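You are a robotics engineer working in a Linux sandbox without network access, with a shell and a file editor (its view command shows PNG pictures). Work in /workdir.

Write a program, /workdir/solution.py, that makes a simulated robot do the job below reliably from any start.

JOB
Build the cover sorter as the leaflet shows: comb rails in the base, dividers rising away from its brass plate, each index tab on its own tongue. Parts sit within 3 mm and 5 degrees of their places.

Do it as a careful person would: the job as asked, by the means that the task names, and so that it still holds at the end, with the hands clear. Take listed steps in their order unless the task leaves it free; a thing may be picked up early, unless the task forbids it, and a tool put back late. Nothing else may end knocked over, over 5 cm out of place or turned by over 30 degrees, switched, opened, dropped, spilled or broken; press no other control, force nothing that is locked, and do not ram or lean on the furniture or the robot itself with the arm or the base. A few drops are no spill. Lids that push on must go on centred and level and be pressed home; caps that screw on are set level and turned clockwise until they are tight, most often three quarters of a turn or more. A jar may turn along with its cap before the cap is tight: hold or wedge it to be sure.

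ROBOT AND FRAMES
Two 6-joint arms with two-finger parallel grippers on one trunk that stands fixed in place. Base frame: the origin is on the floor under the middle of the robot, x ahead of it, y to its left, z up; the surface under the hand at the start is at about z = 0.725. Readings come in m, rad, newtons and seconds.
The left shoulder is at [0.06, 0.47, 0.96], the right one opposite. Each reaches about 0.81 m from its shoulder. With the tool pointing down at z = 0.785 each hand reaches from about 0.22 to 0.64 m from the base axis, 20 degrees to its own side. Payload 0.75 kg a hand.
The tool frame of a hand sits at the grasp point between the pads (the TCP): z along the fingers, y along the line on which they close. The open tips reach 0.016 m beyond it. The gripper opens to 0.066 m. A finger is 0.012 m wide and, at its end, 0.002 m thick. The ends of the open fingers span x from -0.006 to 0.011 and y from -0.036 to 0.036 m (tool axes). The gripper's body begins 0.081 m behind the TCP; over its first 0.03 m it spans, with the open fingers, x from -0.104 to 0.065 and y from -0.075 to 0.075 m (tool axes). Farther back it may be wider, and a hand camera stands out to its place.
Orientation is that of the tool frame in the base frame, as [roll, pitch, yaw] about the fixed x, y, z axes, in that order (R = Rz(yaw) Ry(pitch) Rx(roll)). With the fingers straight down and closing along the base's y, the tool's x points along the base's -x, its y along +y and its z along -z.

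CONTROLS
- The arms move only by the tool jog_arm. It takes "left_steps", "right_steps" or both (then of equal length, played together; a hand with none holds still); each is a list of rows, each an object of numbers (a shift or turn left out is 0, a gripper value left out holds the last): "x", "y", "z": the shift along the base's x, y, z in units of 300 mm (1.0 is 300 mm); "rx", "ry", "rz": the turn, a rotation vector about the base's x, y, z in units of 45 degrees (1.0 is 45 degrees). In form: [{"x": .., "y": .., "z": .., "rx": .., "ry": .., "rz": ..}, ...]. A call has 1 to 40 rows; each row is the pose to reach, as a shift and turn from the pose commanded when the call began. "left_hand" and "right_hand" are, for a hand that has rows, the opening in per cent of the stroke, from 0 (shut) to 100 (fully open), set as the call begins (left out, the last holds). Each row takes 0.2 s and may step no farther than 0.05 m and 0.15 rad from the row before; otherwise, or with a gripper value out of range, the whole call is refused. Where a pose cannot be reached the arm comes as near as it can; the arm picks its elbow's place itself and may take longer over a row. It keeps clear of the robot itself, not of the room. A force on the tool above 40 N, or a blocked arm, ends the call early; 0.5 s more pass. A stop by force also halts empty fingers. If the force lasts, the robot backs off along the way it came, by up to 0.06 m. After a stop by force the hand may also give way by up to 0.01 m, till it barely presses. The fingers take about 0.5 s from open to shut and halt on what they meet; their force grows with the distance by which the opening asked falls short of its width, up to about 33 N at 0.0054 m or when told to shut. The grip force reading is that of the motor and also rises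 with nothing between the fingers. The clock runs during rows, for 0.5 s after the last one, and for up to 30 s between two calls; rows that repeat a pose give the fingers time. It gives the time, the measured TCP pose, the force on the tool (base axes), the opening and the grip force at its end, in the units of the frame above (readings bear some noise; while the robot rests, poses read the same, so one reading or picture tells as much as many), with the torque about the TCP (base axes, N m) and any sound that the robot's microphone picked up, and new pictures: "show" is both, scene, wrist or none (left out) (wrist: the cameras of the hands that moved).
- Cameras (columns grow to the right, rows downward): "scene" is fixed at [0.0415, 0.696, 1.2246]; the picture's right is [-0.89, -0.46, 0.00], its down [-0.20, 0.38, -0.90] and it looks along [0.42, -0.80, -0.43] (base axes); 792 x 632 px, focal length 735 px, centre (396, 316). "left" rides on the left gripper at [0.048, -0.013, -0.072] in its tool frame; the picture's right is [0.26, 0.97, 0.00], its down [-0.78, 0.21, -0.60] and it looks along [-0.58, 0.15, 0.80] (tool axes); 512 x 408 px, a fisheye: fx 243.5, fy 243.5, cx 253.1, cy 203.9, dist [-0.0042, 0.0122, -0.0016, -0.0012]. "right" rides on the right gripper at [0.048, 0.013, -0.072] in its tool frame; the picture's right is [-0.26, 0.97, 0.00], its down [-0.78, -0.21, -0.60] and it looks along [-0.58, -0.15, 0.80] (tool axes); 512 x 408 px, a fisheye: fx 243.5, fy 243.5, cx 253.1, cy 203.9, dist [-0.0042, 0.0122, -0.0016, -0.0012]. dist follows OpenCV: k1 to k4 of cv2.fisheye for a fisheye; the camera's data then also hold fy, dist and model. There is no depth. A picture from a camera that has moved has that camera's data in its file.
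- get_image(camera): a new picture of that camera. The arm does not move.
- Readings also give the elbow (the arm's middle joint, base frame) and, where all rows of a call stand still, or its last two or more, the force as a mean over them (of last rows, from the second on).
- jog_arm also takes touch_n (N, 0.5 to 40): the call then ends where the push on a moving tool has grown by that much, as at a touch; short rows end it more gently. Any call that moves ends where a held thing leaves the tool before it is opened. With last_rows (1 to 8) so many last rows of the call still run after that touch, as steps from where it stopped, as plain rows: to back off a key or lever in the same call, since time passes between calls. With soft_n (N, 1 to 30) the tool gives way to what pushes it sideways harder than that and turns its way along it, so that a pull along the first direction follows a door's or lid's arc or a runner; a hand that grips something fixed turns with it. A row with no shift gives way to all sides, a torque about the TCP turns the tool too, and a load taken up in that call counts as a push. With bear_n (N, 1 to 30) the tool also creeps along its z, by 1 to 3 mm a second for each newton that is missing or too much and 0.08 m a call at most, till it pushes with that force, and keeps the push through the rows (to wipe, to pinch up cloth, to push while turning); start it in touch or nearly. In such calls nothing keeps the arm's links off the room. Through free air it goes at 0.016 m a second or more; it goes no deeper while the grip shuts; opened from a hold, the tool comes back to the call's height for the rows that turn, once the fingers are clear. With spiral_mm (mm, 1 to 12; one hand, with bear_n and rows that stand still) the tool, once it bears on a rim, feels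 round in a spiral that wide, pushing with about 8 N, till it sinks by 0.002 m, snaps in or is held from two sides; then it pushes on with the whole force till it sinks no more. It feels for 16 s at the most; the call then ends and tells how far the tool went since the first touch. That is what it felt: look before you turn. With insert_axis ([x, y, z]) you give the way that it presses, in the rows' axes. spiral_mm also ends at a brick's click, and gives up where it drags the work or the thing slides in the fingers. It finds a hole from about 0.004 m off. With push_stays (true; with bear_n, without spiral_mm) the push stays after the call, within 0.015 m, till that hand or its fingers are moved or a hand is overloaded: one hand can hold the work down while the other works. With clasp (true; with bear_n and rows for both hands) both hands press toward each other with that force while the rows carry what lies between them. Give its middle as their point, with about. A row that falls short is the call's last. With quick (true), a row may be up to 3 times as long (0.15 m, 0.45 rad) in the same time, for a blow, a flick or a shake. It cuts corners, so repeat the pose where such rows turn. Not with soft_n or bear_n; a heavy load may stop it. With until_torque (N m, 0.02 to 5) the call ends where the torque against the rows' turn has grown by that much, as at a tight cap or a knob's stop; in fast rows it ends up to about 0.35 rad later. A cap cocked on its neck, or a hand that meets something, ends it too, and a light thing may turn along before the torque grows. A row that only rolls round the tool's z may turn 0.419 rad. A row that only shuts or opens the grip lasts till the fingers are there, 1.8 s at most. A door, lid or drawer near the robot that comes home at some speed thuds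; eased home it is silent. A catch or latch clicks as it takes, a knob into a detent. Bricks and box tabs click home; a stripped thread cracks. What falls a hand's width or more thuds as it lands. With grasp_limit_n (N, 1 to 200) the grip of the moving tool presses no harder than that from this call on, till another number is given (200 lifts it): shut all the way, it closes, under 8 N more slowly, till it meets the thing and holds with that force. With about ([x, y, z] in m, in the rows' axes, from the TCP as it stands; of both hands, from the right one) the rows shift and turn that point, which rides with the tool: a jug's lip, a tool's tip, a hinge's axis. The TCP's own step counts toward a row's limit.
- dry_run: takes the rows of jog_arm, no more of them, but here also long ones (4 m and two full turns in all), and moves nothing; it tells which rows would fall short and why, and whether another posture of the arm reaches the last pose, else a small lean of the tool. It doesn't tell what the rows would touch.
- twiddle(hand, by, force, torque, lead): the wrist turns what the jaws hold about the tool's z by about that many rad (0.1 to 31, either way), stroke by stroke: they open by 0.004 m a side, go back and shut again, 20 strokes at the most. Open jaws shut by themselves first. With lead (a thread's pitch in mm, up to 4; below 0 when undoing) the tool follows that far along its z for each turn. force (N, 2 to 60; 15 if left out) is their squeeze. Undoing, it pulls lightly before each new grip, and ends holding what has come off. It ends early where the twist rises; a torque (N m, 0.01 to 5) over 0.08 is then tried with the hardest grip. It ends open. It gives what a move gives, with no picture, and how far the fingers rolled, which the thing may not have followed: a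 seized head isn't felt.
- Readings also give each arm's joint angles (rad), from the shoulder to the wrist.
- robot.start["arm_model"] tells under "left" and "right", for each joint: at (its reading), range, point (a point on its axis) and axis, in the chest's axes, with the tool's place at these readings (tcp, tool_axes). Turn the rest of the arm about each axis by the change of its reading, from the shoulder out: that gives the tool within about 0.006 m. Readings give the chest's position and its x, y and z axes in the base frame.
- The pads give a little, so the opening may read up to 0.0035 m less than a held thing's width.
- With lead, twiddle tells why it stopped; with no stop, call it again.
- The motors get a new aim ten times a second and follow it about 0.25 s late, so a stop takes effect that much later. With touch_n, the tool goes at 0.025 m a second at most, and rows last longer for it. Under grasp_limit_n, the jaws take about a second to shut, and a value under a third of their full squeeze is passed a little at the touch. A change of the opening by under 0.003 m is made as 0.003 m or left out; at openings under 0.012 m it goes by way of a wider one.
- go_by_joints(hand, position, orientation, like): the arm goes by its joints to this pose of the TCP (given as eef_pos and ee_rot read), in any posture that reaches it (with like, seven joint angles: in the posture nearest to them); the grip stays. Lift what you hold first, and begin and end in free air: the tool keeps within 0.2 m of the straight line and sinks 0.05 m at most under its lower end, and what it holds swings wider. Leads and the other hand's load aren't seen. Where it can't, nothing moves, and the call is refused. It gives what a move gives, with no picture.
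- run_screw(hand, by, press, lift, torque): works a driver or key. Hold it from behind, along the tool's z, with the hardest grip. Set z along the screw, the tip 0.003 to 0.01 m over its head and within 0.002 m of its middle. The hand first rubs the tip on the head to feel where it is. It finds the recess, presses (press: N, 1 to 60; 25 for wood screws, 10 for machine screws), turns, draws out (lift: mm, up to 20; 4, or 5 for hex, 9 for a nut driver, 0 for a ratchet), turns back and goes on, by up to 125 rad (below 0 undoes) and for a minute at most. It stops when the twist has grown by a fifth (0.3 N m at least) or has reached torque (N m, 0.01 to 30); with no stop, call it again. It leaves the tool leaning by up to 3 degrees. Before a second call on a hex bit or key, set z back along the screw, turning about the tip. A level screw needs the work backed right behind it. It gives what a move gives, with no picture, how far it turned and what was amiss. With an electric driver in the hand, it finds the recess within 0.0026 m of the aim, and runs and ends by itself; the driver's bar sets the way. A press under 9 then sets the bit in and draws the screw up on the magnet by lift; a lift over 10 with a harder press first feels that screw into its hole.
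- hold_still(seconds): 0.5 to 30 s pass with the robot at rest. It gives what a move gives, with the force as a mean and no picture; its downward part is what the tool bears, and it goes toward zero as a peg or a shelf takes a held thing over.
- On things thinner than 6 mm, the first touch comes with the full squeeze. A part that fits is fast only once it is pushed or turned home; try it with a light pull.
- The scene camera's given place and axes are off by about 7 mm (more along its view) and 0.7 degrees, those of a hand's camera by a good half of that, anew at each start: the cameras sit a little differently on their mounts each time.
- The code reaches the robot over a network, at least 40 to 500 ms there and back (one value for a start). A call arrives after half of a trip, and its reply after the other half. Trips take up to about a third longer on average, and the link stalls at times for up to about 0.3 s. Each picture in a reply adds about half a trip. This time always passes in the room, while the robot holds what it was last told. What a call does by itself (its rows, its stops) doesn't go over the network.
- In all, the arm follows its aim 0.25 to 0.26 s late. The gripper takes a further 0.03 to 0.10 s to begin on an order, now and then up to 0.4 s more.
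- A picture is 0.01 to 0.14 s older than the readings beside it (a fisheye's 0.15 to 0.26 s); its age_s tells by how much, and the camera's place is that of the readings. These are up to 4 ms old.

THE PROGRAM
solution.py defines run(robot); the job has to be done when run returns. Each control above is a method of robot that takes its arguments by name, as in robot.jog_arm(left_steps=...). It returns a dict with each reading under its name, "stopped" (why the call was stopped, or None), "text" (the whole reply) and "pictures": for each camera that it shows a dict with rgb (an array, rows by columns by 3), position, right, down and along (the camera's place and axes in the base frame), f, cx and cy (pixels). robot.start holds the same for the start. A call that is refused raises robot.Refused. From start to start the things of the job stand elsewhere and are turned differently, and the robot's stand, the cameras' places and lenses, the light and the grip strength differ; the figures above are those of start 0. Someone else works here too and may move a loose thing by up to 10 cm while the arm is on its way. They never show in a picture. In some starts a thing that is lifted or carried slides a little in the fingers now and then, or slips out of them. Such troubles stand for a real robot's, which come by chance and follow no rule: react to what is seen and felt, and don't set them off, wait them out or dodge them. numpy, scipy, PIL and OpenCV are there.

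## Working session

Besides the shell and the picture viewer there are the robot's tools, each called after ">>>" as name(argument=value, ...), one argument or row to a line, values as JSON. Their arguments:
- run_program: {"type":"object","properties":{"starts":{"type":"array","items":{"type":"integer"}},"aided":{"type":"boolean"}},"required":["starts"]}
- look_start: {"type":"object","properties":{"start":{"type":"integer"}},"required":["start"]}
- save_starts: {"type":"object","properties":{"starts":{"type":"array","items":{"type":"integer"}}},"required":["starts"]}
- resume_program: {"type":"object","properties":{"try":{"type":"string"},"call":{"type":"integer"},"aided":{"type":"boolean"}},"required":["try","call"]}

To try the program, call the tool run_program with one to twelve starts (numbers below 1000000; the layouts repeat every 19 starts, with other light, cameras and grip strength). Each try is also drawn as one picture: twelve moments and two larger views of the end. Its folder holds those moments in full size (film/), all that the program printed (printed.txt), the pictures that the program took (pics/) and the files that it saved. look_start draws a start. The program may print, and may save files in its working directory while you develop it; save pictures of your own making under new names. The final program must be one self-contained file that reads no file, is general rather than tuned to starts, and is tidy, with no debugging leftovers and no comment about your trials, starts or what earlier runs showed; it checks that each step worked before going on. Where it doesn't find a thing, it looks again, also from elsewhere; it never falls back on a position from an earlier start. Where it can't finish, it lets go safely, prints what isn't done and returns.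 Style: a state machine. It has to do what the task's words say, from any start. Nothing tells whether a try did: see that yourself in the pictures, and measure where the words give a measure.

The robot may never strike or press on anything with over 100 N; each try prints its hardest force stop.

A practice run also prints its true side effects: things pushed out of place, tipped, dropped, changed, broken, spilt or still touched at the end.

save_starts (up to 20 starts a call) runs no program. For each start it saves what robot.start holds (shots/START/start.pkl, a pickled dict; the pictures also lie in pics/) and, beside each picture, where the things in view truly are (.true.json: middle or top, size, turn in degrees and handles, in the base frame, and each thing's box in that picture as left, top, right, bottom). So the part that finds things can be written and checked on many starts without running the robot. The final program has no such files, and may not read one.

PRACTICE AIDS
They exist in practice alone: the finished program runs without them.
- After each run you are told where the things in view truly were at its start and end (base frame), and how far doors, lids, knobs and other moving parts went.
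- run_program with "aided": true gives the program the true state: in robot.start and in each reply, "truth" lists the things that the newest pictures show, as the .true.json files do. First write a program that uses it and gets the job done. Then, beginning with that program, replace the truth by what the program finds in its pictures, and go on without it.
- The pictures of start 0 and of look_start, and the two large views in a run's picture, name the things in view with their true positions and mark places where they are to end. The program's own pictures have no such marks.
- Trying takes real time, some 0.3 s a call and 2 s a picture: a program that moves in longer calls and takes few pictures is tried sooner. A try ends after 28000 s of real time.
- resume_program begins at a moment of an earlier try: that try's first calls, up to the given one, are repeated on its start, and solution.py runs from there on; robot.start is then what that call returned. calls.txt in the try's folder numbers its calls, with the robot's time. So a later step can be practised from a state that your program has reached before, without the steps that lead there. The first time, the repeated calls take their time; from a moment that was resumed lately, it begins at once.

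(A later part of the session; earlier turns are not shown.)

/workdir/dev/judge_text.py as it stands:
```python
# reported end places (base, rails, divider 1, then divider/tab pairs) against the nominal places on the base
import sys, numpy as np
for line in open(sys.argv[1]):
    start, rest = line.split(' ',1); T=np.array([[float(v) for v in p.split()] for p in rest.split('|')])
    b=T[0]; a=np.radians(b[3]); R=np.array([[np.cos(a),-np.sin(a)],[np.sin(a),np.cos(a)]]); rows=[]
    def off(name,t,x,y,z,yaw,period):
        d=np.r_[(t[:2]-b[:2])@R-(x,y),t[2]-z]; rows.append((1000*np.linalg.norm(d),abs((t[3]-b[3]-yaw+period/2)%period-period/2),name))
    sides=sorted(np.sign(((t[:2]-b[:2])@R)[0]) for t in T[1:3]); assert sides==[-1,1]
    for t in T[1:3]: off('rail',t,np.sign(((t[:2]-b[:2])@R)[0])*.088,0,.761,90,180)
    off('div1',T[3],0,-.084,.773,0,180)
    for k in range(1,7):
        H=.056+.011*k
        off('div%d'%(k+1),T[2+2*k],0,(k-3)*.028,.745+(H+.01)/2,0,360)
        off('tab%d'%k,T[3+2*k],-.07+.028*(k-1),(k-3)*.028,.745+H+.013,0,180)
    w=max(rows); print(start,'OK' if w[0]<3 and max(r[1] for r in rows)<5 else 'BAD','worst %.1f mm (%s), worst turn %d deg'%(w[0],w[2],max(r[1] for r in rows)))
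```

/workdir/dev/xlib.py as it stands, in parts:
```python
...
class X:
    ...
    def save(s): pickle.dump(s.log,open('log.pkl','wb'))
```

View /tmp/ends_028.png

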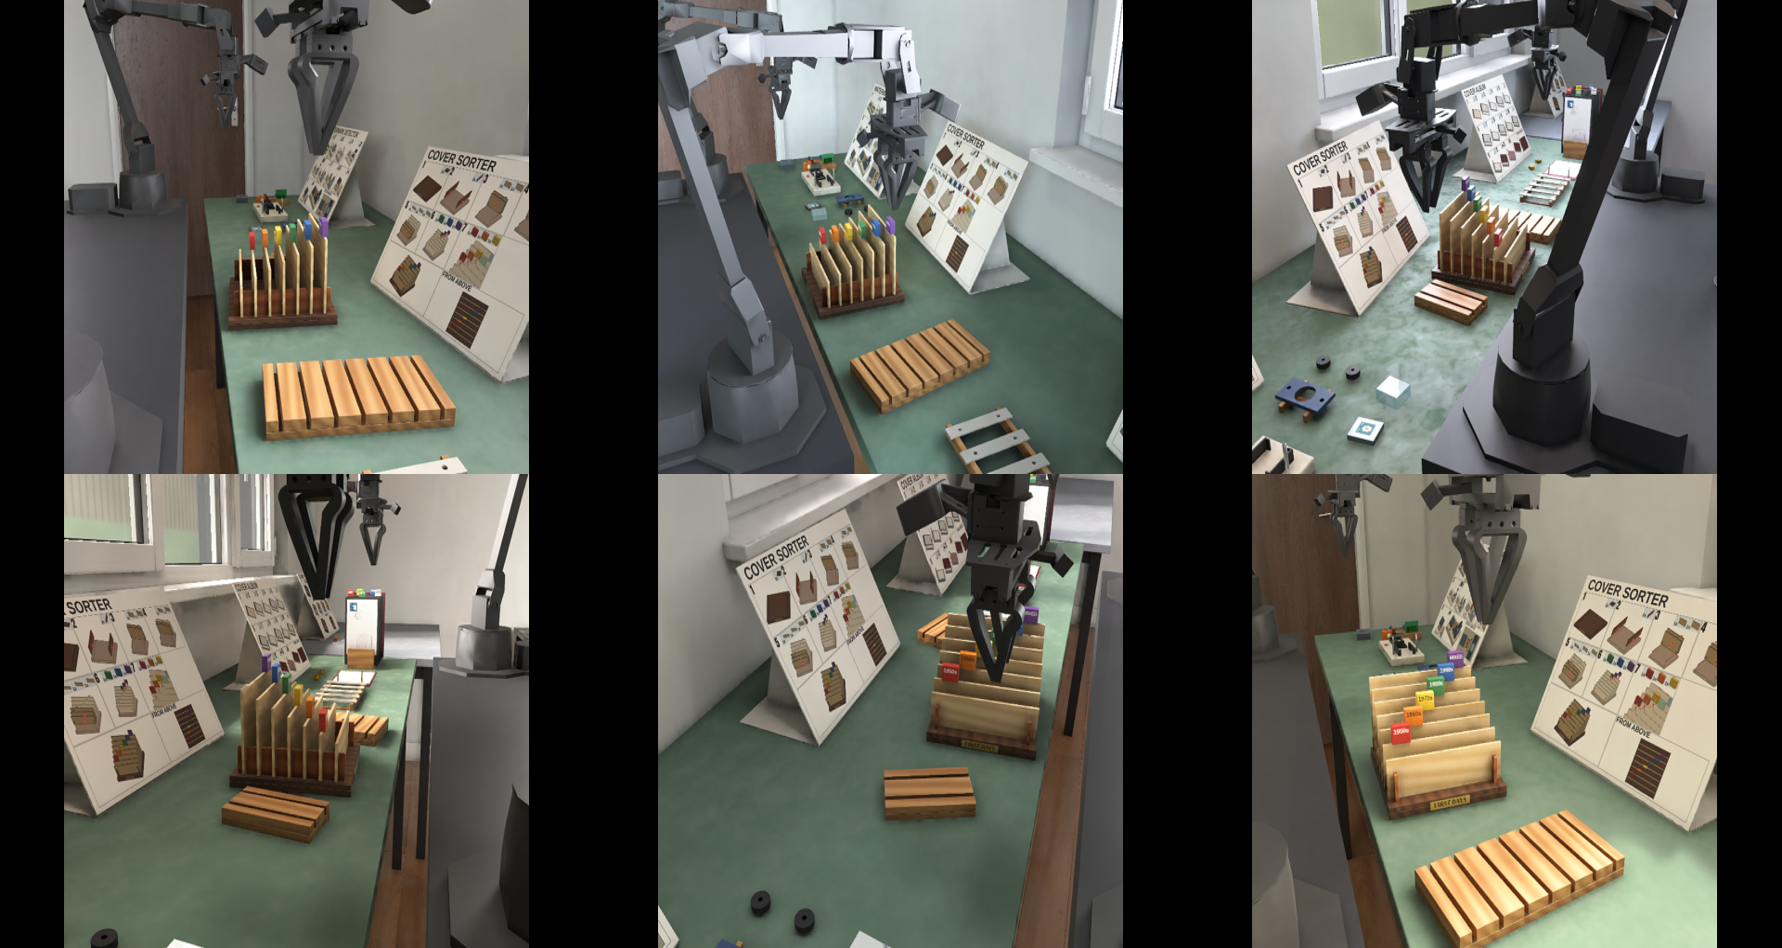

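>>> run_program(
  starts=[1006,1007,1008,1009,1010,1011],
)

```text
start 1006: the program ran to its end; ended at 1241 s after 615 calls; force stops 0; side effects: none; picture: runs/029_start1006/film.png
truly, at the start (base frame, m): sorter base middle [0.466, -0.052, 0.735], turned -89.0 degrees; comb rail middle [0.515, 0.184, 0.759], turned 0.0 degrees; comb rail middle [0.515, 0.14, 0.759], turned 0.0 degrees; plywood divider middle [0.38, -0.316, 0.763], turned -85.0 degrees; plywood divider middle [0.342, -0.319, 0.773], turned -85.0 degrees; red index tab middle [0.542, 0.271, 0.738], turned 34.0 degrees; plywood divider middle [0.456, -0.309, 0.779], turned -85.0 degrees; orange index tab middle [0.462, 0.255, 0.738], turned 40.0 degrees; plywood divider middle [0.531, -0.302, 0.784], turned -85.0 degrees; yellow index tab middle [0.713, 0.274, 0.738], turned 120.0 degrees; plywood divider middle [0.418, -0.312, 0.79], turned -85.0 degrees; green index tab middle [0.672, 0.198, 0.738], turned 83.0 degrees; plywood divider middle [0.569, -0.298, 0.795], turned -85.0 degrees; blue index tab middle [0.44, 0.392, 0.738], turned 4.0 degrees; plywood divider middle [0.493, -0.305, 0.801], turned -85.0 degrees; purple index tab middle [0.353, 0.119, 0.738], turned 105.0 degrees
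truly, at the end (base frame, m): sorter base middle [0.425, -0.004, 0.735], turned -99.0 degrees; comb rail middle [0.437, 0.083, 0.761], turned -8.0 degrees; comb rail middle [0.412, -0.091, 0.761], turned -8.0 degrees; plywood divider middle [0.342, 0.009, 0.773], turned -98.0 degrees; plywood divider middle [0.369, 0.005, 0.783], turned -98.0 degrees; red index tab middle [0.379, 0.074, 0.825], turned -99.0 degrees; plywood divider middle [0.397, 0.001, 0.789], turned -98.0 degrees; orange index tab middle [0.403, 0.042, 0.836], turned -99.0 degrees; plywood divider middle [0.424, -0.004, 0.794], turned -99.0 degrees; yellow index tab middle [0.427, 0.01, 0.847], turned 81.0 degrees; plywood divider middle [0.452, -0.008, 0.8], turned -98.0 degrees; green index tab middle [0.45, -0.021, 0.858], turned 82.0 degrees; plywood divider middle [0.48, -0.012, 0.805], turned -98.0 degrees; blue index tab middle [0.474, -0.054, 0.869], turned 82.0 degrees; plywood divider middle [0.508, -0.017, 0.811], turned -99.0 degrees; purple index tab middle [0.497, -0.086, 0.88], turned 82.0 degrees

start 1007: the program ran to its end; ended at 1326 s after 587 calls; force stops 0; side effects: none; picture: runs/029_start1007/film.png
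truly, at the start (base frame, m): sorter base middle [0.415, -0.059, 0.735], turned -89.0 degrees; comb rail middle [0.401, 0.192, 0.759], turned -9.0 degrees; comb rail middle [0.394, 0.148, 0.759], turned -9.0 degrees; plywood divider middle [0.357, -0.297, 0.763], turned -99.0 degrees; plywood divider middle [0.32, -0.29, 0.773], turned -99.0 degrees; red index tab middle [0.488, 0.318, 0.738], turned -101.0 degrees; plywood divider middle [0.432, -0.309, 0.779], turned -99.0 degrees; orange index tab middle [0.596, 0.209, 0.738], turned -3.0 degrees; plywood divider middle [0.507, -0.321, 0.784], turned -99.0 degrees; yellow index tab middle [0.434, 0.309, 0.738], turned -25.0 degrees; plywood divider middle [0.395, -0.303, 0.79], turned -99.0 degrees; green index tab middle [0.55, 0.218, 0.738], turned 109.0 degrees; plywood divider middle [0.545, -0.327, 0.795], turned -99.0 degrees; blue index tab middle [0.67, 0.256, 0.738], turned -137.0 degrees; plywood divider middle [0.47, -0.315, 0.801], turned -99.0 degrees; purple index tab middle [0.564, 0.072, 0.738], turned 156.0 degrees
truly, at the end (base frame, m): sorter base middle [0.373, 0.011, 0.735], turned -100.0 degrees; comb rail middle [0.388, 0.098, 0.761], turned 170.0 degrees; comb rail middle [0.357, -0.075, 0.761], turned 170.0 degrees; plywood divider middle [0.29, 0.027, 0.773], turned -100.0 degrees; plywood divider middle [0.318, 0.022, 0.783], turned -100.0 degrees; red index tab middle [0.33, 0.09, 0.825], turned -100.0 degrees; plywood divider middle [0.345, 0.016, 0.789], turned -100.0 degrees; orange index tab middle [0.352, 0.058, 0.836], turned 80.0 degrees; plywood divider middle [0.373, 0.012, 0.794], turned -100.0 degrees; yellow index tab middle [0.375, 0.026, 0.847], turned 80.0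 degrees; plywood divider middle [0.4, 0.006, 0.8], turned -100.0 degrees; green index tab middle [0.398, -0.007, 0.858], turned 80.0 degrees; plywood divider middle [0.428, 0.002, 0.805], turned -100.0 degrees; blue index tab middle [0.42, -0.04, 0.869], turned -100.0 degrees; plywood divider middle [0.456, -0.004, 0.811], turned -100.0 degrees; purple index tab middle [0.443, -0.073, 0.88], turned 80.0 degrees

start 1008: the program ran to its end; ended at 1190 s after 627 calls; force stops 0; side effects: none; picture: runs/029_start1008/film.png
truly, at the start (base frame, m): sorter base middle [0.375, -0.044, 0.735], turned -65.0 degrees; comb rail middle [0.384, 0.197, 0.759], turned 7.0 degrees; comb rail middle [0.39, 0.153, 0.759], turned 7.0 degrees; plywood divider middle [0.329, -0.314, 0.763], turned -90.0 degrees; plywood divider middle [0.291, -0.314, 0.773], turned -90.0 degrees; red index tab middle [0.366, 0.268, 0.738], turned 54.0 degrees; plywood divider middle [0.405, -0.314, 0.779], turned -90.0 degrees; orange index tab middle [0.375, 0.444, 0.738], turned 128.0 degrees; plywood divider middle [0.481, -0.314, 0.784], turned -90.0 degrees; yellow index tab middle [0.524, 0.169, 0.738], turned 28.0 degrees; plywood divider middle [0.367, -0.314, 0.79], turned -90.0 degrees; green index tab middle [0.545, 0.113, 0.738], turned -93.0 degrees; plywood divider middle [0.519, -0.314, 0.795], turned -90.0 degrees; blue index tab middle [0.271, 0.308, 0.738], turned 131.0 degrees; plywood divider middle [0.443, -0.314, 0.801], turned -90.0 degrees; purple index tab middle [0.294, 0.411, 0.738], turned -77.0 degrees
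truly, at the end (base frame, m): sorter base middle [0.374, -0.045, 0.735], turned -65.0 degrees; comb rail middle [0.412, -0.124, 0.761], turned -155.0 degrees; comb rail middle [0.336, 0.035, 0.761], turned 25.0 degrees; plywood divider middle [0.299, -0.08, 0.773], turned -65.0 degrees; plywood divider middle [0.324, -0.068, 0.783], turned -65.0 degrees; red index tab middle [0.294, -0.005, 0.825], turned 115.0 degrees; plywood divider middle [0.349, -0.057, 0.789], turned -65.0 degrees; orange index tab middle [0.331, -0.019, 0.836], turned 115.0 degrees; plywood divider middle [0.374, -0.044, 0.794], turned -65.0 degrees; yellow index tab middle [0.369, -0.032, 0.847], turned -65.0 degrees; plywood divider middle [0.4, -0.033, 0.8], turned -65.0 degrees; green index tab middle [0.406, -0.045, 0.858], turned -65.0 degrees; plywood divider middle [0.425, -0.021, 0.805], turned -65.0 degrees; blue index tab middle [0.443, -0.059, 0.869], turned -64.0 degrees; plywood divider middle [0.45, -0.008, 0.811], turned -65.0 degrees; purple index tab middle [0.48, -0.071, 0.88], turned 115.0 degrees

start 1009: the program ran to its end; ended at 1233 s after 579 calls; force stops 0; side effects: none; picture: runs/029_start1009/film.png
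truly, at the start (base frame, m): sorter base middle [0.453, 0.043, 0.735], turned -92.0 degrees; comb rail middle [0.44, 0.257, 0.759], turned 0.0 degrees; comb rail middle [0.44, 0.213, 0.759], turned 0.0 degrees; plywood divider middle [0.354, -0.249, 0.763], turned -76.0 degrees; plywood divider middle [0.317, -0.258, 0.773], turned -76.0 degrees; red index tab middle [0.599, 0.177, 0.738], turned -95.0 degrees; plywood divider middle [0.428, -0.23, 0.779], turned -76.0 degrees; orange index tab middle [0.545, 0.341, 0.738], turned 51.0 degrees; plywood divider middle [0.501, -0.211, 0.784], turned -76.0 degrees; yellow index tab middle [0.308, 0.35, 0.738], turned 8.0 degrees; plywood divider middle [0.391, -0.239, 0.79], turned -76.0 degrees; green index tab middle [0.549, 0.477, 0.738], turned 33.0 degrees; plywood divider middle [0.538, -0.201, 0.795], turned -76.0 degrees; blue index tab middle [0.3, 0.174, 0.738], turned 126.0 degrees; plywood divider middle [0.465, -0.22, 0.801], turned -76.0 degrees; purple index tab middle [0.443, 0.35, 0.738], turned 169.0 degrees
truly, at the end (base frame, m): sorter base middle [0.38, 0.068, 0.735], turned -90.0 degrees; comb rail middle [0.38, -0.02, 0.761], turned 180.0 degrees; comb rail middle [0.381, 0.156, 0.761], turned 0.0 degrees; plywood divider middle [0.296, 0.068, 0.773], turned -90.0 degrees; plywood divider middle [0.324, 0.068, 0.783], turned -90.0 degrees; red index tab middle [0.324, 0.138, 0.825], turned 90.0 degrees; plywood divider middle [0.352, 0.068, 0.789], turned -90.0 degrees; orange index tab middle [0.353, 0.11, 0.836], turned -90.0 degrees; plywood divider middle [0.38, 0.067, 0.794], turned -90.0 degrees; yellow index tab middle [0.38, 0.081, 0.847], turned 90.0 degrees; plywood divider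 middle [0.408, 0.068, 0.8], turned -90.0 degrees; green index tab middle [0.408, 0.054, 0.858], turned -90.0 degrees; plywood divider middle [0.436, 0.067, 0.805], turned -90.0 degrees; blue index tab middle [0.436, 0.026, 0.869], turned -90.0 degrees; plywood divider middle [0.464, 0.067, 0.811], turned -90.0 degrees; purple index tab middle [0.464, -0.003, 0.88], turned -91.0 degrees

start 1010: the program ran to its end; ended at 1489 s after 629 calls; force stops 0; side effects: none; picture: runs/029_start1010/film.png
truly, at the start (base frame, m): sorter base middle [0.476, 0.064, 0.735], turned 85.0 degrees; comb rail middle [0.479, 0.298, 0.759], turned 18.0 degrees; comb rail middle [0.492, 0.256, 0.759], turned 18.0 degrees; plywood divider middle [0.366, -0.184, 0.763], turned -88.0 degrees; plywood divider middle [0.328, -0.185, 0.773], turned -88.0 degrees; red index tab middle [0.33, 0.217, 0.738], turned 78.0 degrees; plywood divider middle [0.442, -0.182, 0.779], turned -88.0 degrees; orange index tab middle [0.58, 0.496, 0.738], turned 120.0 degrees; plywood divider middle [0.518, -0.179, 0.784], turned -88.0 degrees; yellow index tab middle [0.387, 0.507, 0.738], turned -139.0 degrees; plywood divider middle [0.404, -0.183, 0.79], turned -88.0 degrees; green index tab middle [0.623, 0.284, 0.738], turned 45.0 degrees; plywood divider middle [0.556, -0.178, 0.795], turned -88.0 degrees; blue index tab middle [0.393, 0.434, 0.738], turned 40.0 degrees; plywood divider middle [0.48, -0.181, 0.801], turned -88.0 degrees; purple index tab middle [0.333, 0.286, 0.738], turned 94.0 degrees
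truly, at the end (base frame, m): sorter base middle [0.403, 0.05, 0.735], turned 91.0 degrees; comb rail middle [0.402, 0.138, 0.761], turned -179.0 degrees; comb rail middle [0.406, -0.038, 0.761], turned 1.0 degrees; plywood divider middle [0.488, 0.052, 0.773], turned -89.0 degrees; plywood divider middle [0.46, 0.052, 0.783], turned 91.0 degrees; red index tab middle [0.461, -0.019, 0.825], turned 91.0 degrees; plywood divider middle [0.432, 0.05, 0.789], turned 91.0 degrees; orange index tab middle [0.433, 0.008, 0.836], turned 91.0 degrees; plywood divider middle [0.404, 0.05, 0.794], turned 91.0 degrees; yellow index tab middle [0.404, 0.036, 0.847], turned 91.0 degrees; plywood divider middle [0.376, 0.049, 0.8], turned 91.0 degrees; green index tab middle [0.375, 0.063, 0.858], turned -89.0 degrees; plywood divider middle [0.348, 0.049, 0.805], turned 91.0 degrees; blue index tab middle [0.346, 0.091, 0.869], turned -89.0 degrees; plywood divider middle [0.32, 0.048, 0.811], turned 91.0 degrees; purple index tab middle [0.318, 0.118, 0.88], turned 91.0 degrees

start 1011: the program ran to its end; ended at 1772 s after 873 calls; force stops 0; side effects: none; picture: runs/029_start1011/film.png
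truly, at the start (base frame, m): sorter base middle [0.464, -0.046, 0.735], turned -97.0 degrees; comb rail middle [0.44, 0.157, 0.759], turned 0.0 degrees; comb rail middle [0.44, 0.113, 0.759], turned 0.0 degrees; plywood divider middle [0.331, -0.356, 0.763], turned -90.0 degrees; plywood divider middle [0.293, -0.356, 0.773], turned -90.0 degrees; red index tab middle [0.597, 0.355, 0.738], turned 153.0 degrees; plywood divider middle [0.407, -0.356, 0.779], turned -90.0 degrees; orange index tab middle [0.466, 0.284, 0.738], turned 17.0 degrees; plywood divider middle [0.483, -0.356, 0.784], turned -90.0 degrees; yellow index tab middle [0.575, 0.243, 0.738], turned -35.0 degrees; plywood divider middle [0.369, -0.356, 0.79], turned -90.0 degrees; green index tab middle [0.39, 0.211, 0.738], turned 161.0 degrees; plywood divider middle [0.521, -0.356, 0.795], turned -90.0 degrees; blue index tab middle [0.619, 0.12, 0.738], turned 177.0 degrees; plywood divider middle [0.445, -0.356, 0.801], turned -90.0 degrees; purple index tab middle [0.439, 0.33, 0.738], turned -97.0 degrees
truly, at the end (base frame, m): sorter base middle [0.425, -0.081, 0.735], turned -96.0 degrees; comb rail middle [0.434, 0.007, 0.761], turned 174.0 degrees; comb rail middle [0.415, -0.169, 0.761], turned -6.0 degrees; plywood divider middle [0.341, -0.072, 0.773], turned -96.0 degrees; plywood divider middle [0.369, -0.075, 0.783], turned -96.0 degrees; red index tab middle [0.376, -0.006, 0.825], turned -97.0 degrees; plywood divider middle [0.397, -0.078, 0.789], turned -96.0 degrees; orange index tab middle [0.401, -0.037, 0.836], turned 85.0 degrees; plywood divider middle [0.425, -0.081, 0.795], turned -96.0 degrees; yellow index tab middle [0.427, -0.068, 0.847], turned -96.0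 degrees; plywood divider middle [0.452, -0.084, 0.8], turned -96.0 degrees; green index tab middle [0.451, -0.098, 0.858], turned -96.0 degrees; plywood divider middle [0.48, -0.087, 0.805], turned -96.0 degrees; blue index tab middle [0.475, -0.128, 0.869], turned -96.0 degrees; plywood divider middle [0.508, -0.09, 0.811], turned -96.0 degrees; purple index tab middle [0.501, -0.159, 0.88], turned -96.0 degrees
lift: the divider 7 has slipped out of the fingers
```

```bash
cd /workdir; cat > dev/ends/029.txt <<'E'
1006 .425 -.004 .735 -99 | .437 .083 .761 -8 | .412 -.091 .761 -8 | .342 .009 .773 -98 | .369 .005 .783 -98 | .379 .074 .825 -99 | .397 .001 .789 -98 | .403 .042 .836 -99 | .424 -.004 .794 -99 | .427 .01 .847 81 | .452 -.008 .8 -98 | .45 -.021 .858 82 | .48 -.012 .805 -98 | .474 -.054 .869 82 | .508 -.017 .811 -99 | .497 -.086 .88 82
1007 .373 .011 .735 -100 | .388 .098 .761 170 | .357 -.075 .761 170 | .29 .027 .773 -100 | .318 .022 .783 -100 | .33 .09 .825 -100 | .345 .016 .789 -100 | .352 .058 .836 80 | .373 .012 .794 -100 | .375 .026 .847 80 | .4 .006 .8 -100 | .398 -.007 .858 80 | .428 .002 .805 -100 | .42 -.04 .869 -100 | .456 -.004 .811 -100 | .443 -.073 .88 80
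1008 .374 -.045 .735 -65 | .412 -.124 .761 -155 | .336 .035 .761 25 | .299 -.08 .773 -65 | .324 -.068 .783 -65 | .294 -.005 .825 115 | .349 -.057 .789 -65 | .331 -.019 .836 115 | .374 -.044 .794 -65 | .369 -.032 .847 -65 | .4 -.033 .8 -65 | .406 -.045 .858 -65 | .425 -.021 .805 -65 | .443 -.059 .869 -64 | .45 -.008 .811 -65 | .48 -.071 .88 115
1009 .38 .068 .735 -90 | .38 -.02 .761 180 | .381 .156 .761 0 | .296 .068 .773 -90 | .324 .068 .783 -90 | .324 .138 .825 90 | .352 .068 .789 -90 | .353 .11 .836 -90 | .38 .067 .794 -90 | .38 .081 .847 90 | .408 .068 .8 -90 | .408 .054 .858 -90 | .436 .067 .805 -90 | .436 .026 .869 -90 | .464 .067 .811 -90 | .464 -.003 .88 -91
1010 .403 .05 .735 91 | .402 .138 .761 -179 | .406 -.038 .761 1 | .488 .052 .773 -89 | .46 .052 .783 91 | .461 -.019 .825 91 | .432 .05 .789 91 | .433 .008 .836 91 | .404 .05 .794 91 | .404 .036 .847 91 | .376 .049 .8 91 | .375 .063 .858 -89 | .348 .049 .805 91 | .346 .091 .869 -89 | .32 .048 .811 91 | .318 .118 .88 91
1011 .425 -.081 .735 -96 | .434 .007 .761 174 | .415 -.169 .761 -6 | .341 -.072 .773 -96 | .369 -.075 .783 -96 | .376 -.006 .825 -97 | .397 -.078 .789 -96 | .401 -.037 .836 85 | .425 -.081 .795 -96 | .427 -.068 .847 -96 | .452 -.084 .8 -96 | .451 -.098 .858 -96 | .48 -.087 .805 -96 | .475 -.128 .869 -96 | .508 -.09 .811 -96 | .501 -.159 .88 -96
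E
python dev/judge_text.py dev/ends/029.txt; cat runs/029_*/printed.txt
python - <<'E'
from PIL import Image
import glob
ims=[Image.open(sorted(glob.glob(f'/workdir/runs/029_start{s}/film/11_*.png'))[0]).convert('RGB').resize((594,474)) for s in range(1006,1012)]
W=Image.new('RGB',(594*3,474*2))
for i,im in enumerate(ims): W.paste(im,(594*(i%3),474*(i//3)))
W.save('/tmp/ends_029.png')
E
for r in runs/028_* runs/029_*; do echo $r $(grep -ci "thud" $r/calls.txt) $(wc -l < $r/calls.txt); done; head -5 runs/029_start1011/calls.txt | cut -c1-200
```

```text
1006 OK worst 1.8 mm (rail), worst turn 1 deg
1007 OK worst 1.4 mm (div1), worst turn 0 deg
1008 OK worst 2.0 mm (tab6), worst turn 1 deg
1009 OK worst 1.1 mm (div6), worst turn 1 deg
1010 OK worst 1.5 mm (div2), worst turn 0 deg
1011 OK worst 1.4 mm (tab5), worst turn 1 deg
lift: the divider 7 has slipped out of the fingers
runs/028_start1000 0 587
runs/028_start1001 0 612
runs/028_start1002 0 682
runs/028_start1003 0 721
runs/028_start1004 0 579
runs/028_start1005 0 635
runs/029_start1006 0 615
runs/029_start1007 0 587
runs/029_start1008 0 627
runs/029_start1009 0 579
runs/029_start1010 0 629
runs/029_start1011 0 873
1 1.3 s go_by_joints
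2 5.4 s jog_arm
3 6.3 s go_by_joints
4 8.2 s jog_arm
5 9.0 s jog_arm
```

View /tmp/ends_029.png

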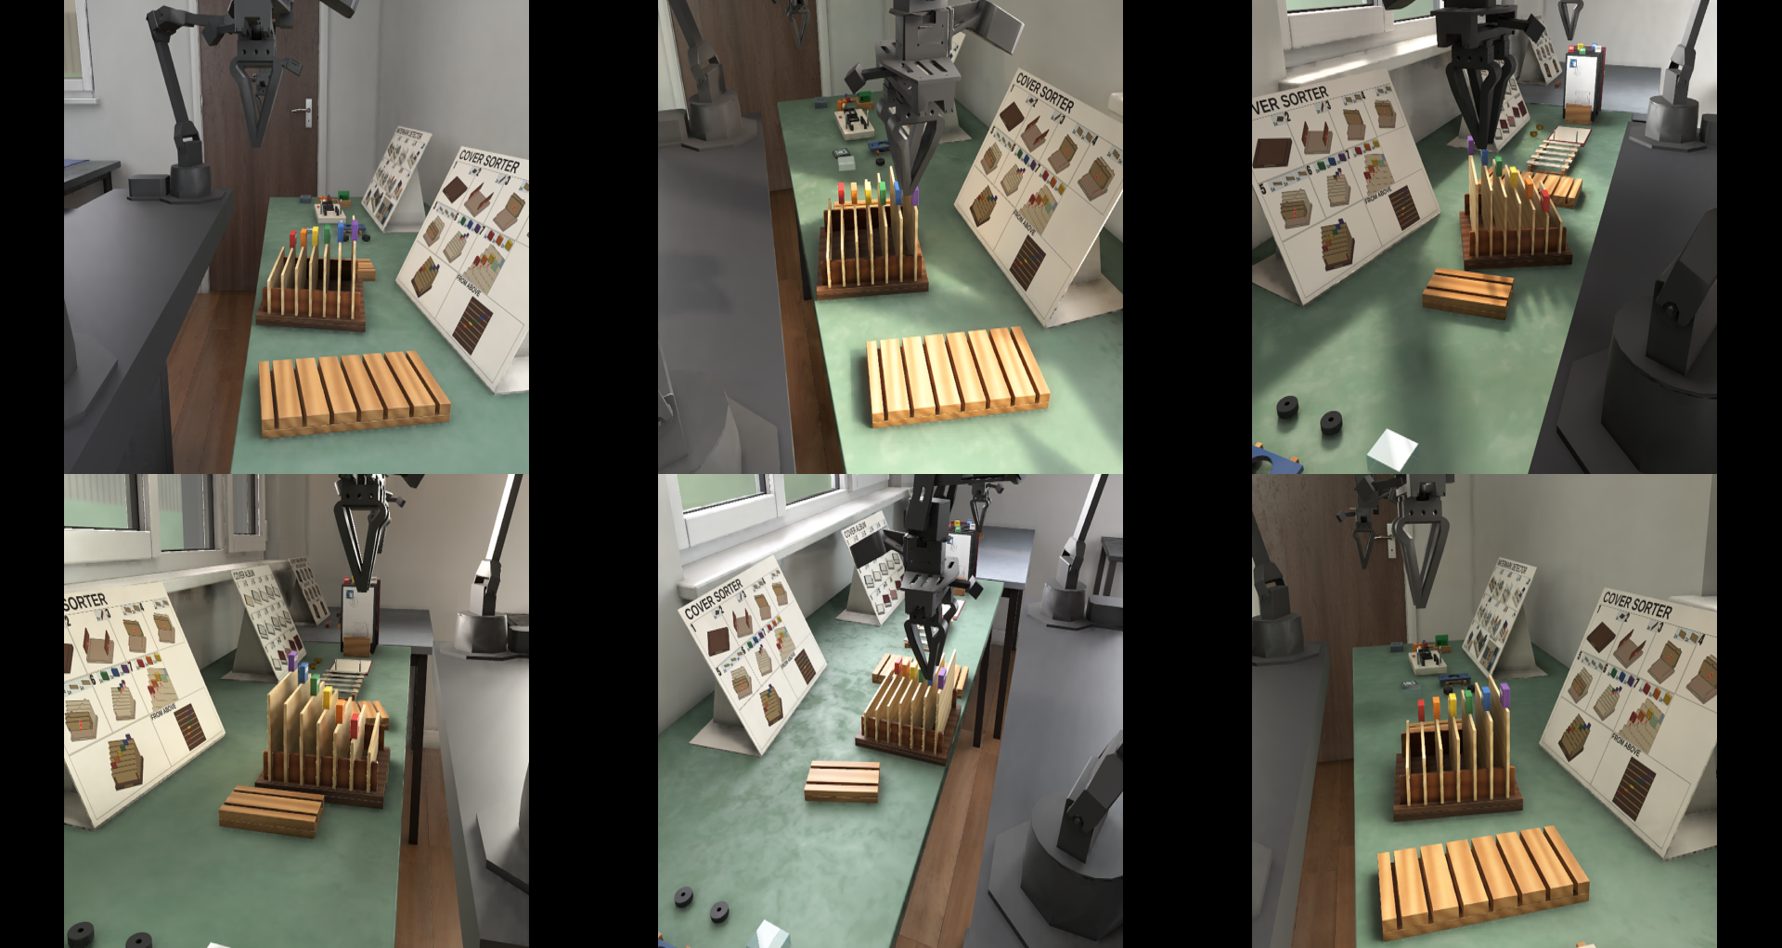

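View /workdir/runs/029_start1011/film.png

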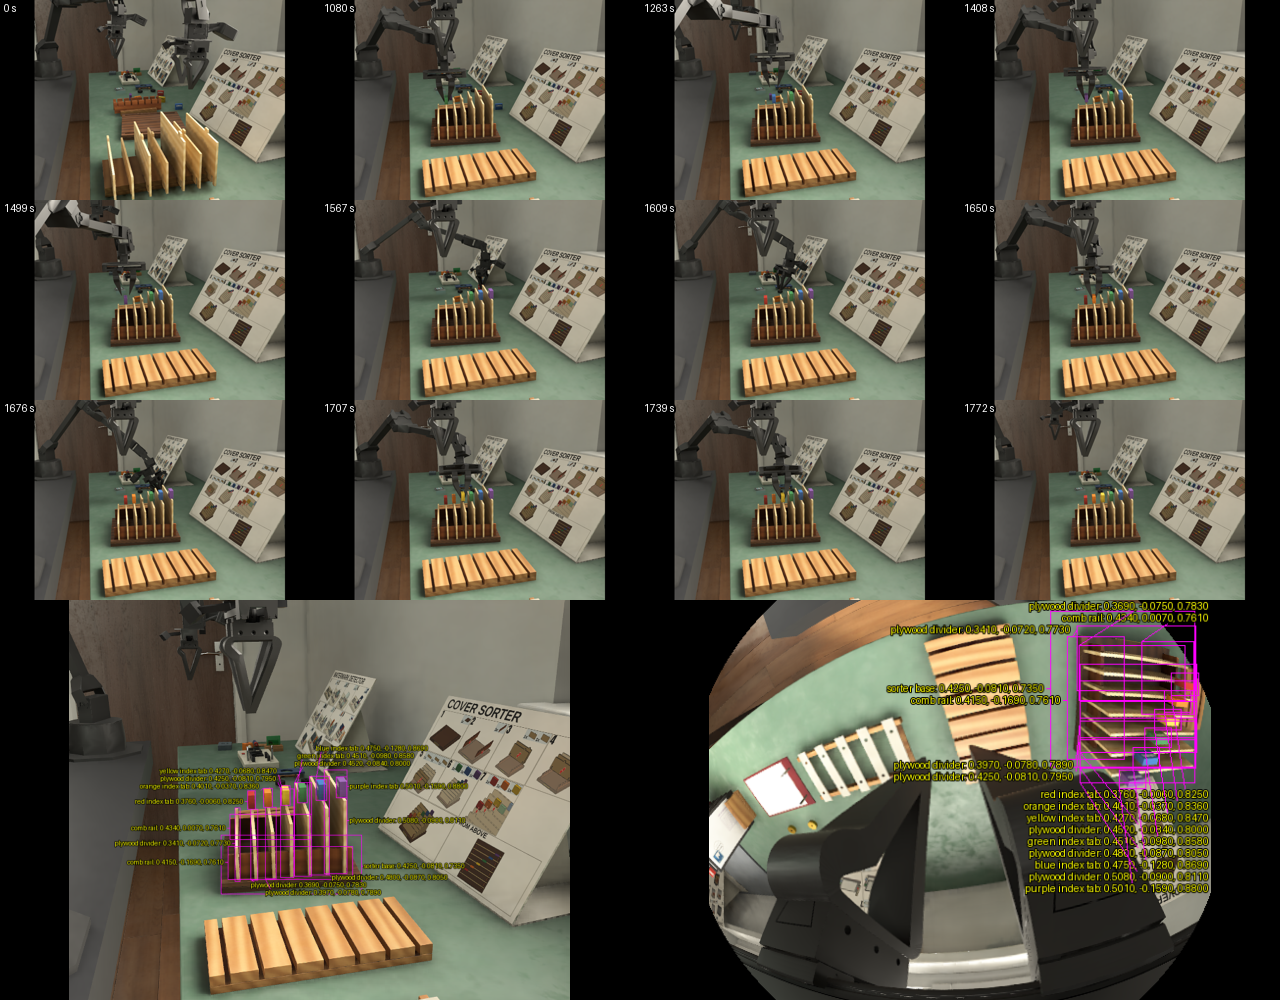

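>>> run_program(
  starts=[1012,1013,1014,1015,1016,1017,1018],
)

```text
start 1012: the program ran to its end; ended at 1164 s after 651 calls; force stops 0; side effects: none; picture: runs/030_start1012/film.png
truly, at the start (base frame, m): sorter base middle [0.527, -0.008, 0.735], turned -76.0 degrees; comb rail middle [0.421, 0.226, 0.759], turned -12.0 degrees; comb rail middle [0.412, 0.183, 0.759], turned -12.0 degrees; plywood divider middle [0.411, -0.265, 0.763], turned -93.0 degrees; plywood divider middle [0.373, -0.263, 0.773], turned -93.0 degrees; red index tab middle [0.362, 0.111, 0.738], turned 71.0 degrees; plywood divider middle [0.487, -0.268, 0.779], turned -93.0 degrees; orange index tab middle [0.347, 0.304, 0.738], turned -27.0 degrees; plywood divider middle [0.563, -0.272, 0.784], turned -93.0 degrees; yellow index tab middle [0.564, 0.285, 0.738], turned 108.0 degrees; plywood divider middle [0.449, -0.266, 0.79], turned -93.0 degrees; green index tab middle [0.625, 0.254, 0.738], turned 117.0 degrees; plywood divider middle [0.601, -0.274, 0.795], turned -93.0 degrees; blue index tab middle [0.488, 0.374, 0.738], turned 113.0 degrees; plywood divider middle [0.525, -0.27, 0.801], turned -93.0 degrees; purple index tab middle [0.598, 0.161, 0.738], turned 62.0 degrees
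truly, at the end (base frame, m): sorter base middle [0.412, 0.027, 0.735], turned -85.0 degrees; comb rail middle [0.405, 0.115, 0.761], turned -175.0 degrees; comb rail middle [0.419, -0.06, 0.761], turned -175.0 degrees; plywood divider middle [0.329, 0.021, 0.773], turned -86.0 degrees; plywood divider middle [0.357, 0.023, 0.783], turned -85.0 degrees; red index tab middle [0.351, 0.093, 0.825], turned -86.0 degrees; plywood divider middle [0.384, 0.026, 0.789], turned -85.0 degrees; orange index tab middle [0.381, 0.068, 0.836], turned 95.0 degrees; plywood divider middle [0.412, 0.027, 0.794], turned -85.0 degrees; yellow index tab middle [0.412, 0.041, 0.847], turned -85.0 degrees; plywood divider middle [0.44, 0.03, 0.8], turned -85.0 degrees; green index tab middle [0.441, 0.016, 0.858], turned 95.0 degrees; plywood divider middle [0.468, 0.032, 0.805], turned -85.0 degrees; blue index tab middle [0.472, -0.009, 0.869], turned -85.0 degrees; plywood divider middle [0.496, 0.034, 0.811], turned -85.0 degrees; purple index tab middle [0.501, -0.036, 0.88], turned 94.0 degrees

start 1013: the program ran to its end; ended at 1290 s after 657 calls; force stops 0; side effects: none; picture: runs/030_start1013/film.png
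truly, at the start (base frame, m): sorter base middle [0.402, -0.04, 0.735], turned -90.0 degrees; comb rail middle [0.386, 0.158, 0.759], turned -4.0 degrees; comb rail middle [0.383, 0.114, 0.759], turned -4.0 degrees; plywood divider middle [0.338, -0.287, 0.763], turned -104.0 degrees; plywood divider middle [0.301, -0.278, 0.773], turned -104.0 degrees; red index tab middle [0.34, 0.346, 0.738], turned 136.0 degrees; plywood divider middle [0.411, -0.306, 0.779], turned -104.0 degrees; orange index tab middle [0.483, 0.282, 0.738], turned 177.0 degrees; plywood divider middle [0.485, -0.325, 0.784], turned -104.0 degrees; yellow index tab middle [0.539, 0.288, 0.738], turned 4.0 degrees; plywood divider middle [0.374, -0.297, 0.79], turned -104.0 degrees; green index tab middle [0.313, 0.243, 0.738], turned 121.0 degrees; plywood divider middle [0.522, -0.334, 0.795], turned -104.0 degrees; blue index tab middle [0.523, 0.193, 0.738], turned -76.0 degrees; plywood divider middle [0.448, -0.315, 0.801], turned -104.0 degrees; purple index tab middle [0.5, 0.346, 0.738], turned -84.0 degrees
truly, at the end (base frame, m): sorter base middle [0.404, -0.041, 0.735], turned -90.0 degrees; comb rail middle [0.403, -0.129, 0.761], turned 180.0 degrees; comb rail middle [0.404, 0.047, 0.761], turned 0.0 degrees; plywood divider middle [0.32, -0.041, 0.773], turned -90.0 degrees; plywood divider middle [0.348, -0.041, 0.783], turned -91.0 degrees; red index tab middle [0.349, 0.028, 0.825], turned -90.0 degrees; plywood divider middle [0.376, -0.041, 0.789], turned -90.0 degrees; orange index tab middle [0.376, 0.001, 0.836], turned -90.0 degrees; plywood divider middle [0.404, -0.041, 0.794], turned -90.0 degrees; yellow index tab middle [0.404, -0.027, 0.847], turned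 -90.0 degrees; plywood divider middle [0.432, -0.041, 0.8], turned -90.0 degrees; green index tab middle [0.432, -0.055, 0.858], turned -90.0 degrees; plywood divider middle [0.46, -0.041, 0.805], turned -90.0 degrees; blue index tab middle [0.46, -0.083, 0.869], turned -90.0 degrees; plywood divider middle [0.488, -0.041, 0.811], turned -90.0 degrees; purple index tab middle [0.487, -0.111, 0.88], turned 90.0 degrees

start 1014: the program ran to its end; ended at 1148 s after 611 calls; force stops 0; side effects: none; picture: runs/030_start1014/film.png
truly, at the start (base frame, m): sorter base middle [0.481, -0.005, 0.735], turned -84.0 degrees; comb rail middle [0.426, 0.233, 0.759], turned 10.0 degrees; comb rail middle [0.434, 0.19, 0.759], turned 10.0 degrees; plywood divider middle [0.396, -0.266, 0.763], turned -110.0 degrees; plywood divider middle [0.36, -0.254, 0.773], turned -110.0 degrees; red index tab middle [0.51, 0.432, 0.738], turned -8.0 degrees; plywood divider middle [0.467, -0.292, 0.779], turned -110.0 degrees; orange index tab middle [0.573, 0.273, 0.738], turned 177.0 degrees; plywood divider middle [0.539, -0.318, 0.784], turned -110.0 degrees; yellow index tab middle [0.639, 0.34, 0.738], turned -134.0 degrees; plywood divider middle [0.431, -0.279, 0.79], turned -110.0 degrees; green index tab middle [0.275, 0.028, 0.738], turned -55.0 degrees; plywood divider middle [0.574, -0.331, 0.795], turned -110.0 degrees; blue index tab middle [0.378, 0.301, 0.738], turned -82.0 degrees; plywood divider middle [0.503, -0.305, 0.801], turned -110.0 degrees; purple index tab middle [0.289, 0.352, 0.738], turned 18.0 degrees
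truly, at the end (base frame, m): sorter base middle [0.365, 0.043, 0.735], turned -83.0 degrees; comb rail middle [0.376, -0.044, 0.761], turned -173.0 degrees; comb rail middle [0.353, 0.131, 0.761], turned 7.0 degrees; plywood divider middle [0.281, 0.032, 0.773], turned -83.0 degrees; plywood divider middle [0.309, 0.037, 0.783], turned -83.0 degrees; red index tab middle [0.299, 0.106, 0.825], turned 97.0 degrees; plywood divider middle [0.337, 0.039, 0.789], turned -83.0 degrees; orange index tab middle [0.331, 0.081, 0.836], turned 97.0 degrees; plywood divider middle [0.364, 0.044, 0.794], turned -82.0 degrees; yellow index tab middle [0.363, 0.058, 0.847], turned -82.0 degrees; plywood divider middle [0.392, 0.047, 0.8], turned -83.0 degrees; green index tab middle [0.394, 0.034, 0.858], turned -83.0 degrees; plywood divider middle [0.42, 0.05, 0.805], turned -83.0 degrees; blue index tab middle [0.426, 0.009, 0.869], turned 98.0 degrees; plywood divider middle [0.448, 0.054, 0.811], turned -83.0 degrees; purple index tab middle [0.457, -0.016, 0.88], turned 97.0 degrees

start 1015: the program ran to its end; ended at 1109 s after 586 calls; force stops 0; side effects: none; picture: runs/030_start1015/film.png
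truly, at the start (base frame, m): sorter base middle [0.427, 0.004, 0.735], turned -91.0 degrees; comb rail middle [0.382, 0.285, 0.759], turned -2.0 degrees; comb rail middle [0.381, 0.241, 0.759], turned -2.0 degrees; plywood divider middle [0.351, -0.227, 0.763], turned -89.0 degrees; plywood divider middle [0.313, -0.228, 0.773], turned -89.0 degrees; red index tab middle [0.536, 0.212, 0.738], turned 86.0 degrees; plywood divider middle [0.427, -0.226, 0.779], turned -89.0 degrees; orange index tab middle [0.238, 0.289, 0.738], turned -145.0 degrees; plywood divider middle [0.503, -0.225, 0.784], turned -89.0 degrees; yellow index tab middle [0.615, 0.365, 0.738], turned -64.0 degrees; plywood divider middle [0.389, -0.227, 0.79], turned -89.0 degrees; green index tab middle [0.327, 0.354, 0.738], turned 112.0 degrees; plywood divider middle [0.541, -0.224, 0.795], turned -89.0 degrees; blue index tab middle [0.549, 0.439, 0.738], turned 55.0 degrees; plywood divider middle [0.465, -0.225, 0.801], turned -89.0 degrees; purple index tab middle [0.362, 0.176, 0.738], turned -159.0 degrees
truly, at the end (base frame, m): sorter base middle [0.368, 0.077, 0.735], turned -90.0 degrees; comb rail middle [0.369, -0.011, 0.761], turned -180.0 degrees; comb rail middle [0.369, 0.165, 0.761], turned 0.0 degrees; plywood divider middle [0.285, 0.077, 0.773], turned -90.0 degrees; plywood divider middle [0.313, 0.077, 0.783], turned -90.0 degrees; red index tab middle [0.313, 0.147, 0.825], turned -90.0 degrees; plywood divider middle [0.34, 0.077, 0.789], turned -90.0 degrees; orange index tab middle [0.341, 0.119, 0.836], turned 90.0 degrees; plywood divider middle [0.368, 0.077, 0.794], turned -90.0 degrees; yellow index tab middle [0.369, 0.091, 0.847], turned -90.0 degrees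; plywood divider middle [0.396, 0.077, 0.8], turned -90.0 degrees; green index tab middle [0.397, 0.064, 0.858], turned -90.0 degrees; plywood divider middle [0.424, 0.077, 0.805], turned -90.0 degrees; blue index tab middle [0.425, 0.035, 0.869], turned 90.0 degrees; plywood divider middle [0.452, 0.077, 0.811], turned -90.0 degrees; purple index tab middle [0.452, 0.007, 0.88], turned -90.0 degrees

start 1016: the program ran to its end; ended at 1167 s after 607 calls; force stops 0; side effects: none; picture: runs/030_start1016/film.png
truly, at the start (base frame, m): sorter base middle [0.483, 0.033, 0.735], turned -103.0 degrees; comb rail middle [0.41, 0.286, 0.759], turned -5.0 degrees; comb rail middle [0.406, 0.242, 0.759], turned -5.0 degrees; plywood divider middle [0.321, -0.232, 0.763], turned -87.0 degrees; plywood divider middle [0.283, -0.233, 0.773], turned -87.0 degrees; red index tab middle [0.473, 0.452, 0.738], turned -164.0 degrees; plywood divider middle [0.397, -0.228, 0.779], turned -87.0 degrees; orange index tab middle [0.518, 0.371, 0.738], turned 148.0 degrees; plywood divider middle [0.473, -0.225, 0.784], turned -87.0 degrees; yellow index tab middle [0.308, 0.066, 0.738], turned -124.0 degrees; plywood divider middle [0.359, -0.23, 0.79], turned -87.0 degrees; green index tab middle [0.724, 0.428, 0.738], turned 29.0 degrees; plywood divider middle [0.511, -0.223, 0.795], turned -87.0 degrees; blue index tab middle [0.566, 0.222, 0.738], turned 35.0 degrees; plywood divider middle [0.435, -0.226, 0.801], turned -87.0 degrees; purple index tab middle [0.539, 0.291, 0.738], turned -91.0 degrees
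truly, at the end (base frame, m): sorter base middle [0.382, 0.08, 0.735], turned -96.0 degrees; comb rail middle [0.391, 0.167, 0.761], turned 174.0 degrees; comb rail middle [0.373, -0.008, 0.761], turned 174.0 degrees; plywood divider middle [0.299, 0.089, 0.773], turned -96.0 degrees; plywood divider middle [0.326, 0.086, 0.783], turned -96.0 degrees; red index tab middle [0.334, 0.155, 0.825], turned 83.0 degrees; plywood divider middle [0.354, 0.082, 0.789], turned -96.0 degrees; orange index tab middle [0.358, 0.124, 0.836], turned 84.0 degrees; plywood divider middle [0.382, 0.08, 0.794], turned -96.0 degrees; yellow index tab middle [0.383, 0.094, 0.847], turned -96.0 degrees; plywood divider middle [0.41, 0.076, 0.8], turned -96.0 degrees; green index tab middle [0.408, 0.062, 0.858], turned -96.0 degrees; plywood divider middle [0.438, 0.074, 0.805], turned -96.0 degrees; blue index tab middle [0.433, 0.032, 0.869], turned -96.0 degrees; plywood divider middle [0.465, 0.071, 0.811], turned -96.0 degrees; purple index tab middle [0.458, 0.001, 0.88], turned -96.0 degrees

start 1017: the program ran to its end; ended at 1127 s after 584 calls; force stops 0; side effects: none; picture: runs/030_start1017/film.png
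truly, at the start (base frame, m): sorter base middle [0.422, -0.071, 0.735], turned -3.0 degrees; comb rail middle [0.401, 0.133, 0.759], turned 8.0 degrees; comb rail middle [0.407, 0.089, 0.759], turned 8.0 degrees; plywood divider middle [0.33, -0.326, 0.763], turned -91.0 degrees; plywood divider middle [0.292, -0.325, 0.773], turned -91.0 degrees; red index tab middle [0.635, 0.171, 0.738], turned -128.0 degrees; plywood divider middle [0.406, -0.327, 0.779], turned -91.0 degrees; orange index tab middle [0.277, 0.183, 0.738], turned 73.0 degrees; plywood divider middle [0.482, -0.329, 0.784], turned -91.0 degrees; yellow index tab middle [0.461, 0.308, 0.738], turned -87.0 degrees; plywood divider middle [0.368, -0.327, 0.79], turned -91.0 degrees; green index tab middle [0.581, 0.159, 0.738], turned -168.0 degrees; plywood divider middle [0.52, -0.33, 0.795], turned -91.0 degrees; blue index tab middle [0.436, 0.197, 0.738], turned 73.0 degrees; plywood divider middle [0.444, -0.328, 0.801], turned -91.0 degrees; purple index tab middle [0.495, 0.246, 0.738], turned -49.0 degrees
truly, at the end (base frame, m): sorter base middle [0.396, -0.064, 0.735], turned 7.0 degrees; comb rail middle [0.308, -0.074, 0.761], turned -83.0 degrees; comb rail middle [0.483, -0.054, 0.761], turned -83.0 degrees; plywood divider middle [0.406, -0.147, 0.773], turned 6.0 degrees; plywood divider middle [0.402, -0.119, 0.783], turned 7.0 degrees; red index tab middle [0.332, -0.127, 0.825], turned -173.0 degrees; plywood divider middle [0.399, -0.092, 0.789], turned 6.0 degrees; orange index tab middle [0.358, -0.096, 0.836], turned -174.0 degrees; plywood divider middle [0.395, -0.064, 0.794], turned 6.0 degrees; yellow index tab middle [0.381, -0.066, 0.847], turned 6.0 degrees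; plywood divider middle [0.392, -0.036, 0.8], turned 7.0 degrees; green index tab middle [0.406, -0.034, 0.858], turned -174.0 degrees; plywood divider middle [0.389, -0.008, 0.805], turned 7.0 degrees; blue index tab middle [0.431, -0.004, 0.869], turned -174.0 degrees; plywood divider middle [0.386, 0.019, 0.811], turned 7.0 degrees; purple index tab middle [0.455, 0.028, 0.88], turned 6.0 degrees

start 1018: the program ran to its end; ended at 1145 s after 590 calls; force stops 0; side effects: none; picture: runs/030_start1018/film.png
truly, at the start (base frame, m): sorter base middle [0.505, -0.04, 0.735], turned 170.0 degrees; comb rail middle [0.433, 0.185, 0.759], turned -18.0 degrees; comb rail middle [0.42, 0.143, 0.759], turned -18.0 degrees; plywood divider middle [0.383, -0.29, 0.763], turned -95.0 degrees; plywood divider middle [0.345, -0.286, 0.773], turned -95.0 degrees; red index tab middle [0.492, 0.341, 0.738], turned 66.0 degrees; plywood divider middle [0.459, -0.296, 0.779], turned -95.0 degrees; orange index tab middle [0.579, 0.17, 0.738], turned 170.0 degrees; plywood divider middle [0.535, -0.302, 0.784], turned -95.0 degrees; yellow index tab middle [0.54, 0.269, 0.738], turned -79.0 degrees; plywood divider middle [0.421, -0.293, 0.79], turned -95.0 degrees; green index tab middle [0.451, 0.405, 0.738], turned -104.0 degrees; plywood divider middle [0.573, -0.305, 0.795], turned -95.0 degrees; blue index tab middle [0.346, 0.319, 0.738], turned 11.0 degrees; plywood divider middle [0.497, -0.299, 0.801], turned -95.0 degrees; purple index tab middle [0.379, 0.279, 0.738], turned 37.0 degrees
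truly, at the end (base frame, m): sorter base middle [0.4, -0.028, 0.735], turned -179.0 degrees; comb rail middle [0.312, -0.03, 0.761], turned 91.0 degrees; comb rail middle [0.488, -0.025, 0.761], turned 91.0 degrees; plywood divider middle [0.399, 0.057, 0.773], turned -179.0 degrees; plywood divider middle [0.399, 0.029, 0.783], turned -179.0 degrees; red index tab middle [0.468, 0.031, 0.825], turned -179.0 degrees; plywood divider middle [0.4, 0.001, 0.789], turned -179.0 degrees; orange index tab middle [0.442, 0.001, 0.836], turned -179.0 degrees; plywood divider middle [0.4, -0.028, 0.794], turned -179.0 degrees; yellow index tab middle [0.413, -0.028, 0.847], turned -178.0 degrees; plywood divider middle [0.401, -0.056, 0.8], turned -179.0 degrees; green index tab middle [0.387, -0.056, 0.858], turned 1.0 degrees; plywood divider middle [0.402, -0.083, 0.805], turned -179.0 degrees; blue index tab middle [0.359, -0.084, 0.869], turned -179.0 degrees; plywood divider middle [0.403, -0.112, 0.811], turned -179.0 degrees; purple index tab middle [0.332, -0.113, 0.88], turned -179.0 degrees
```

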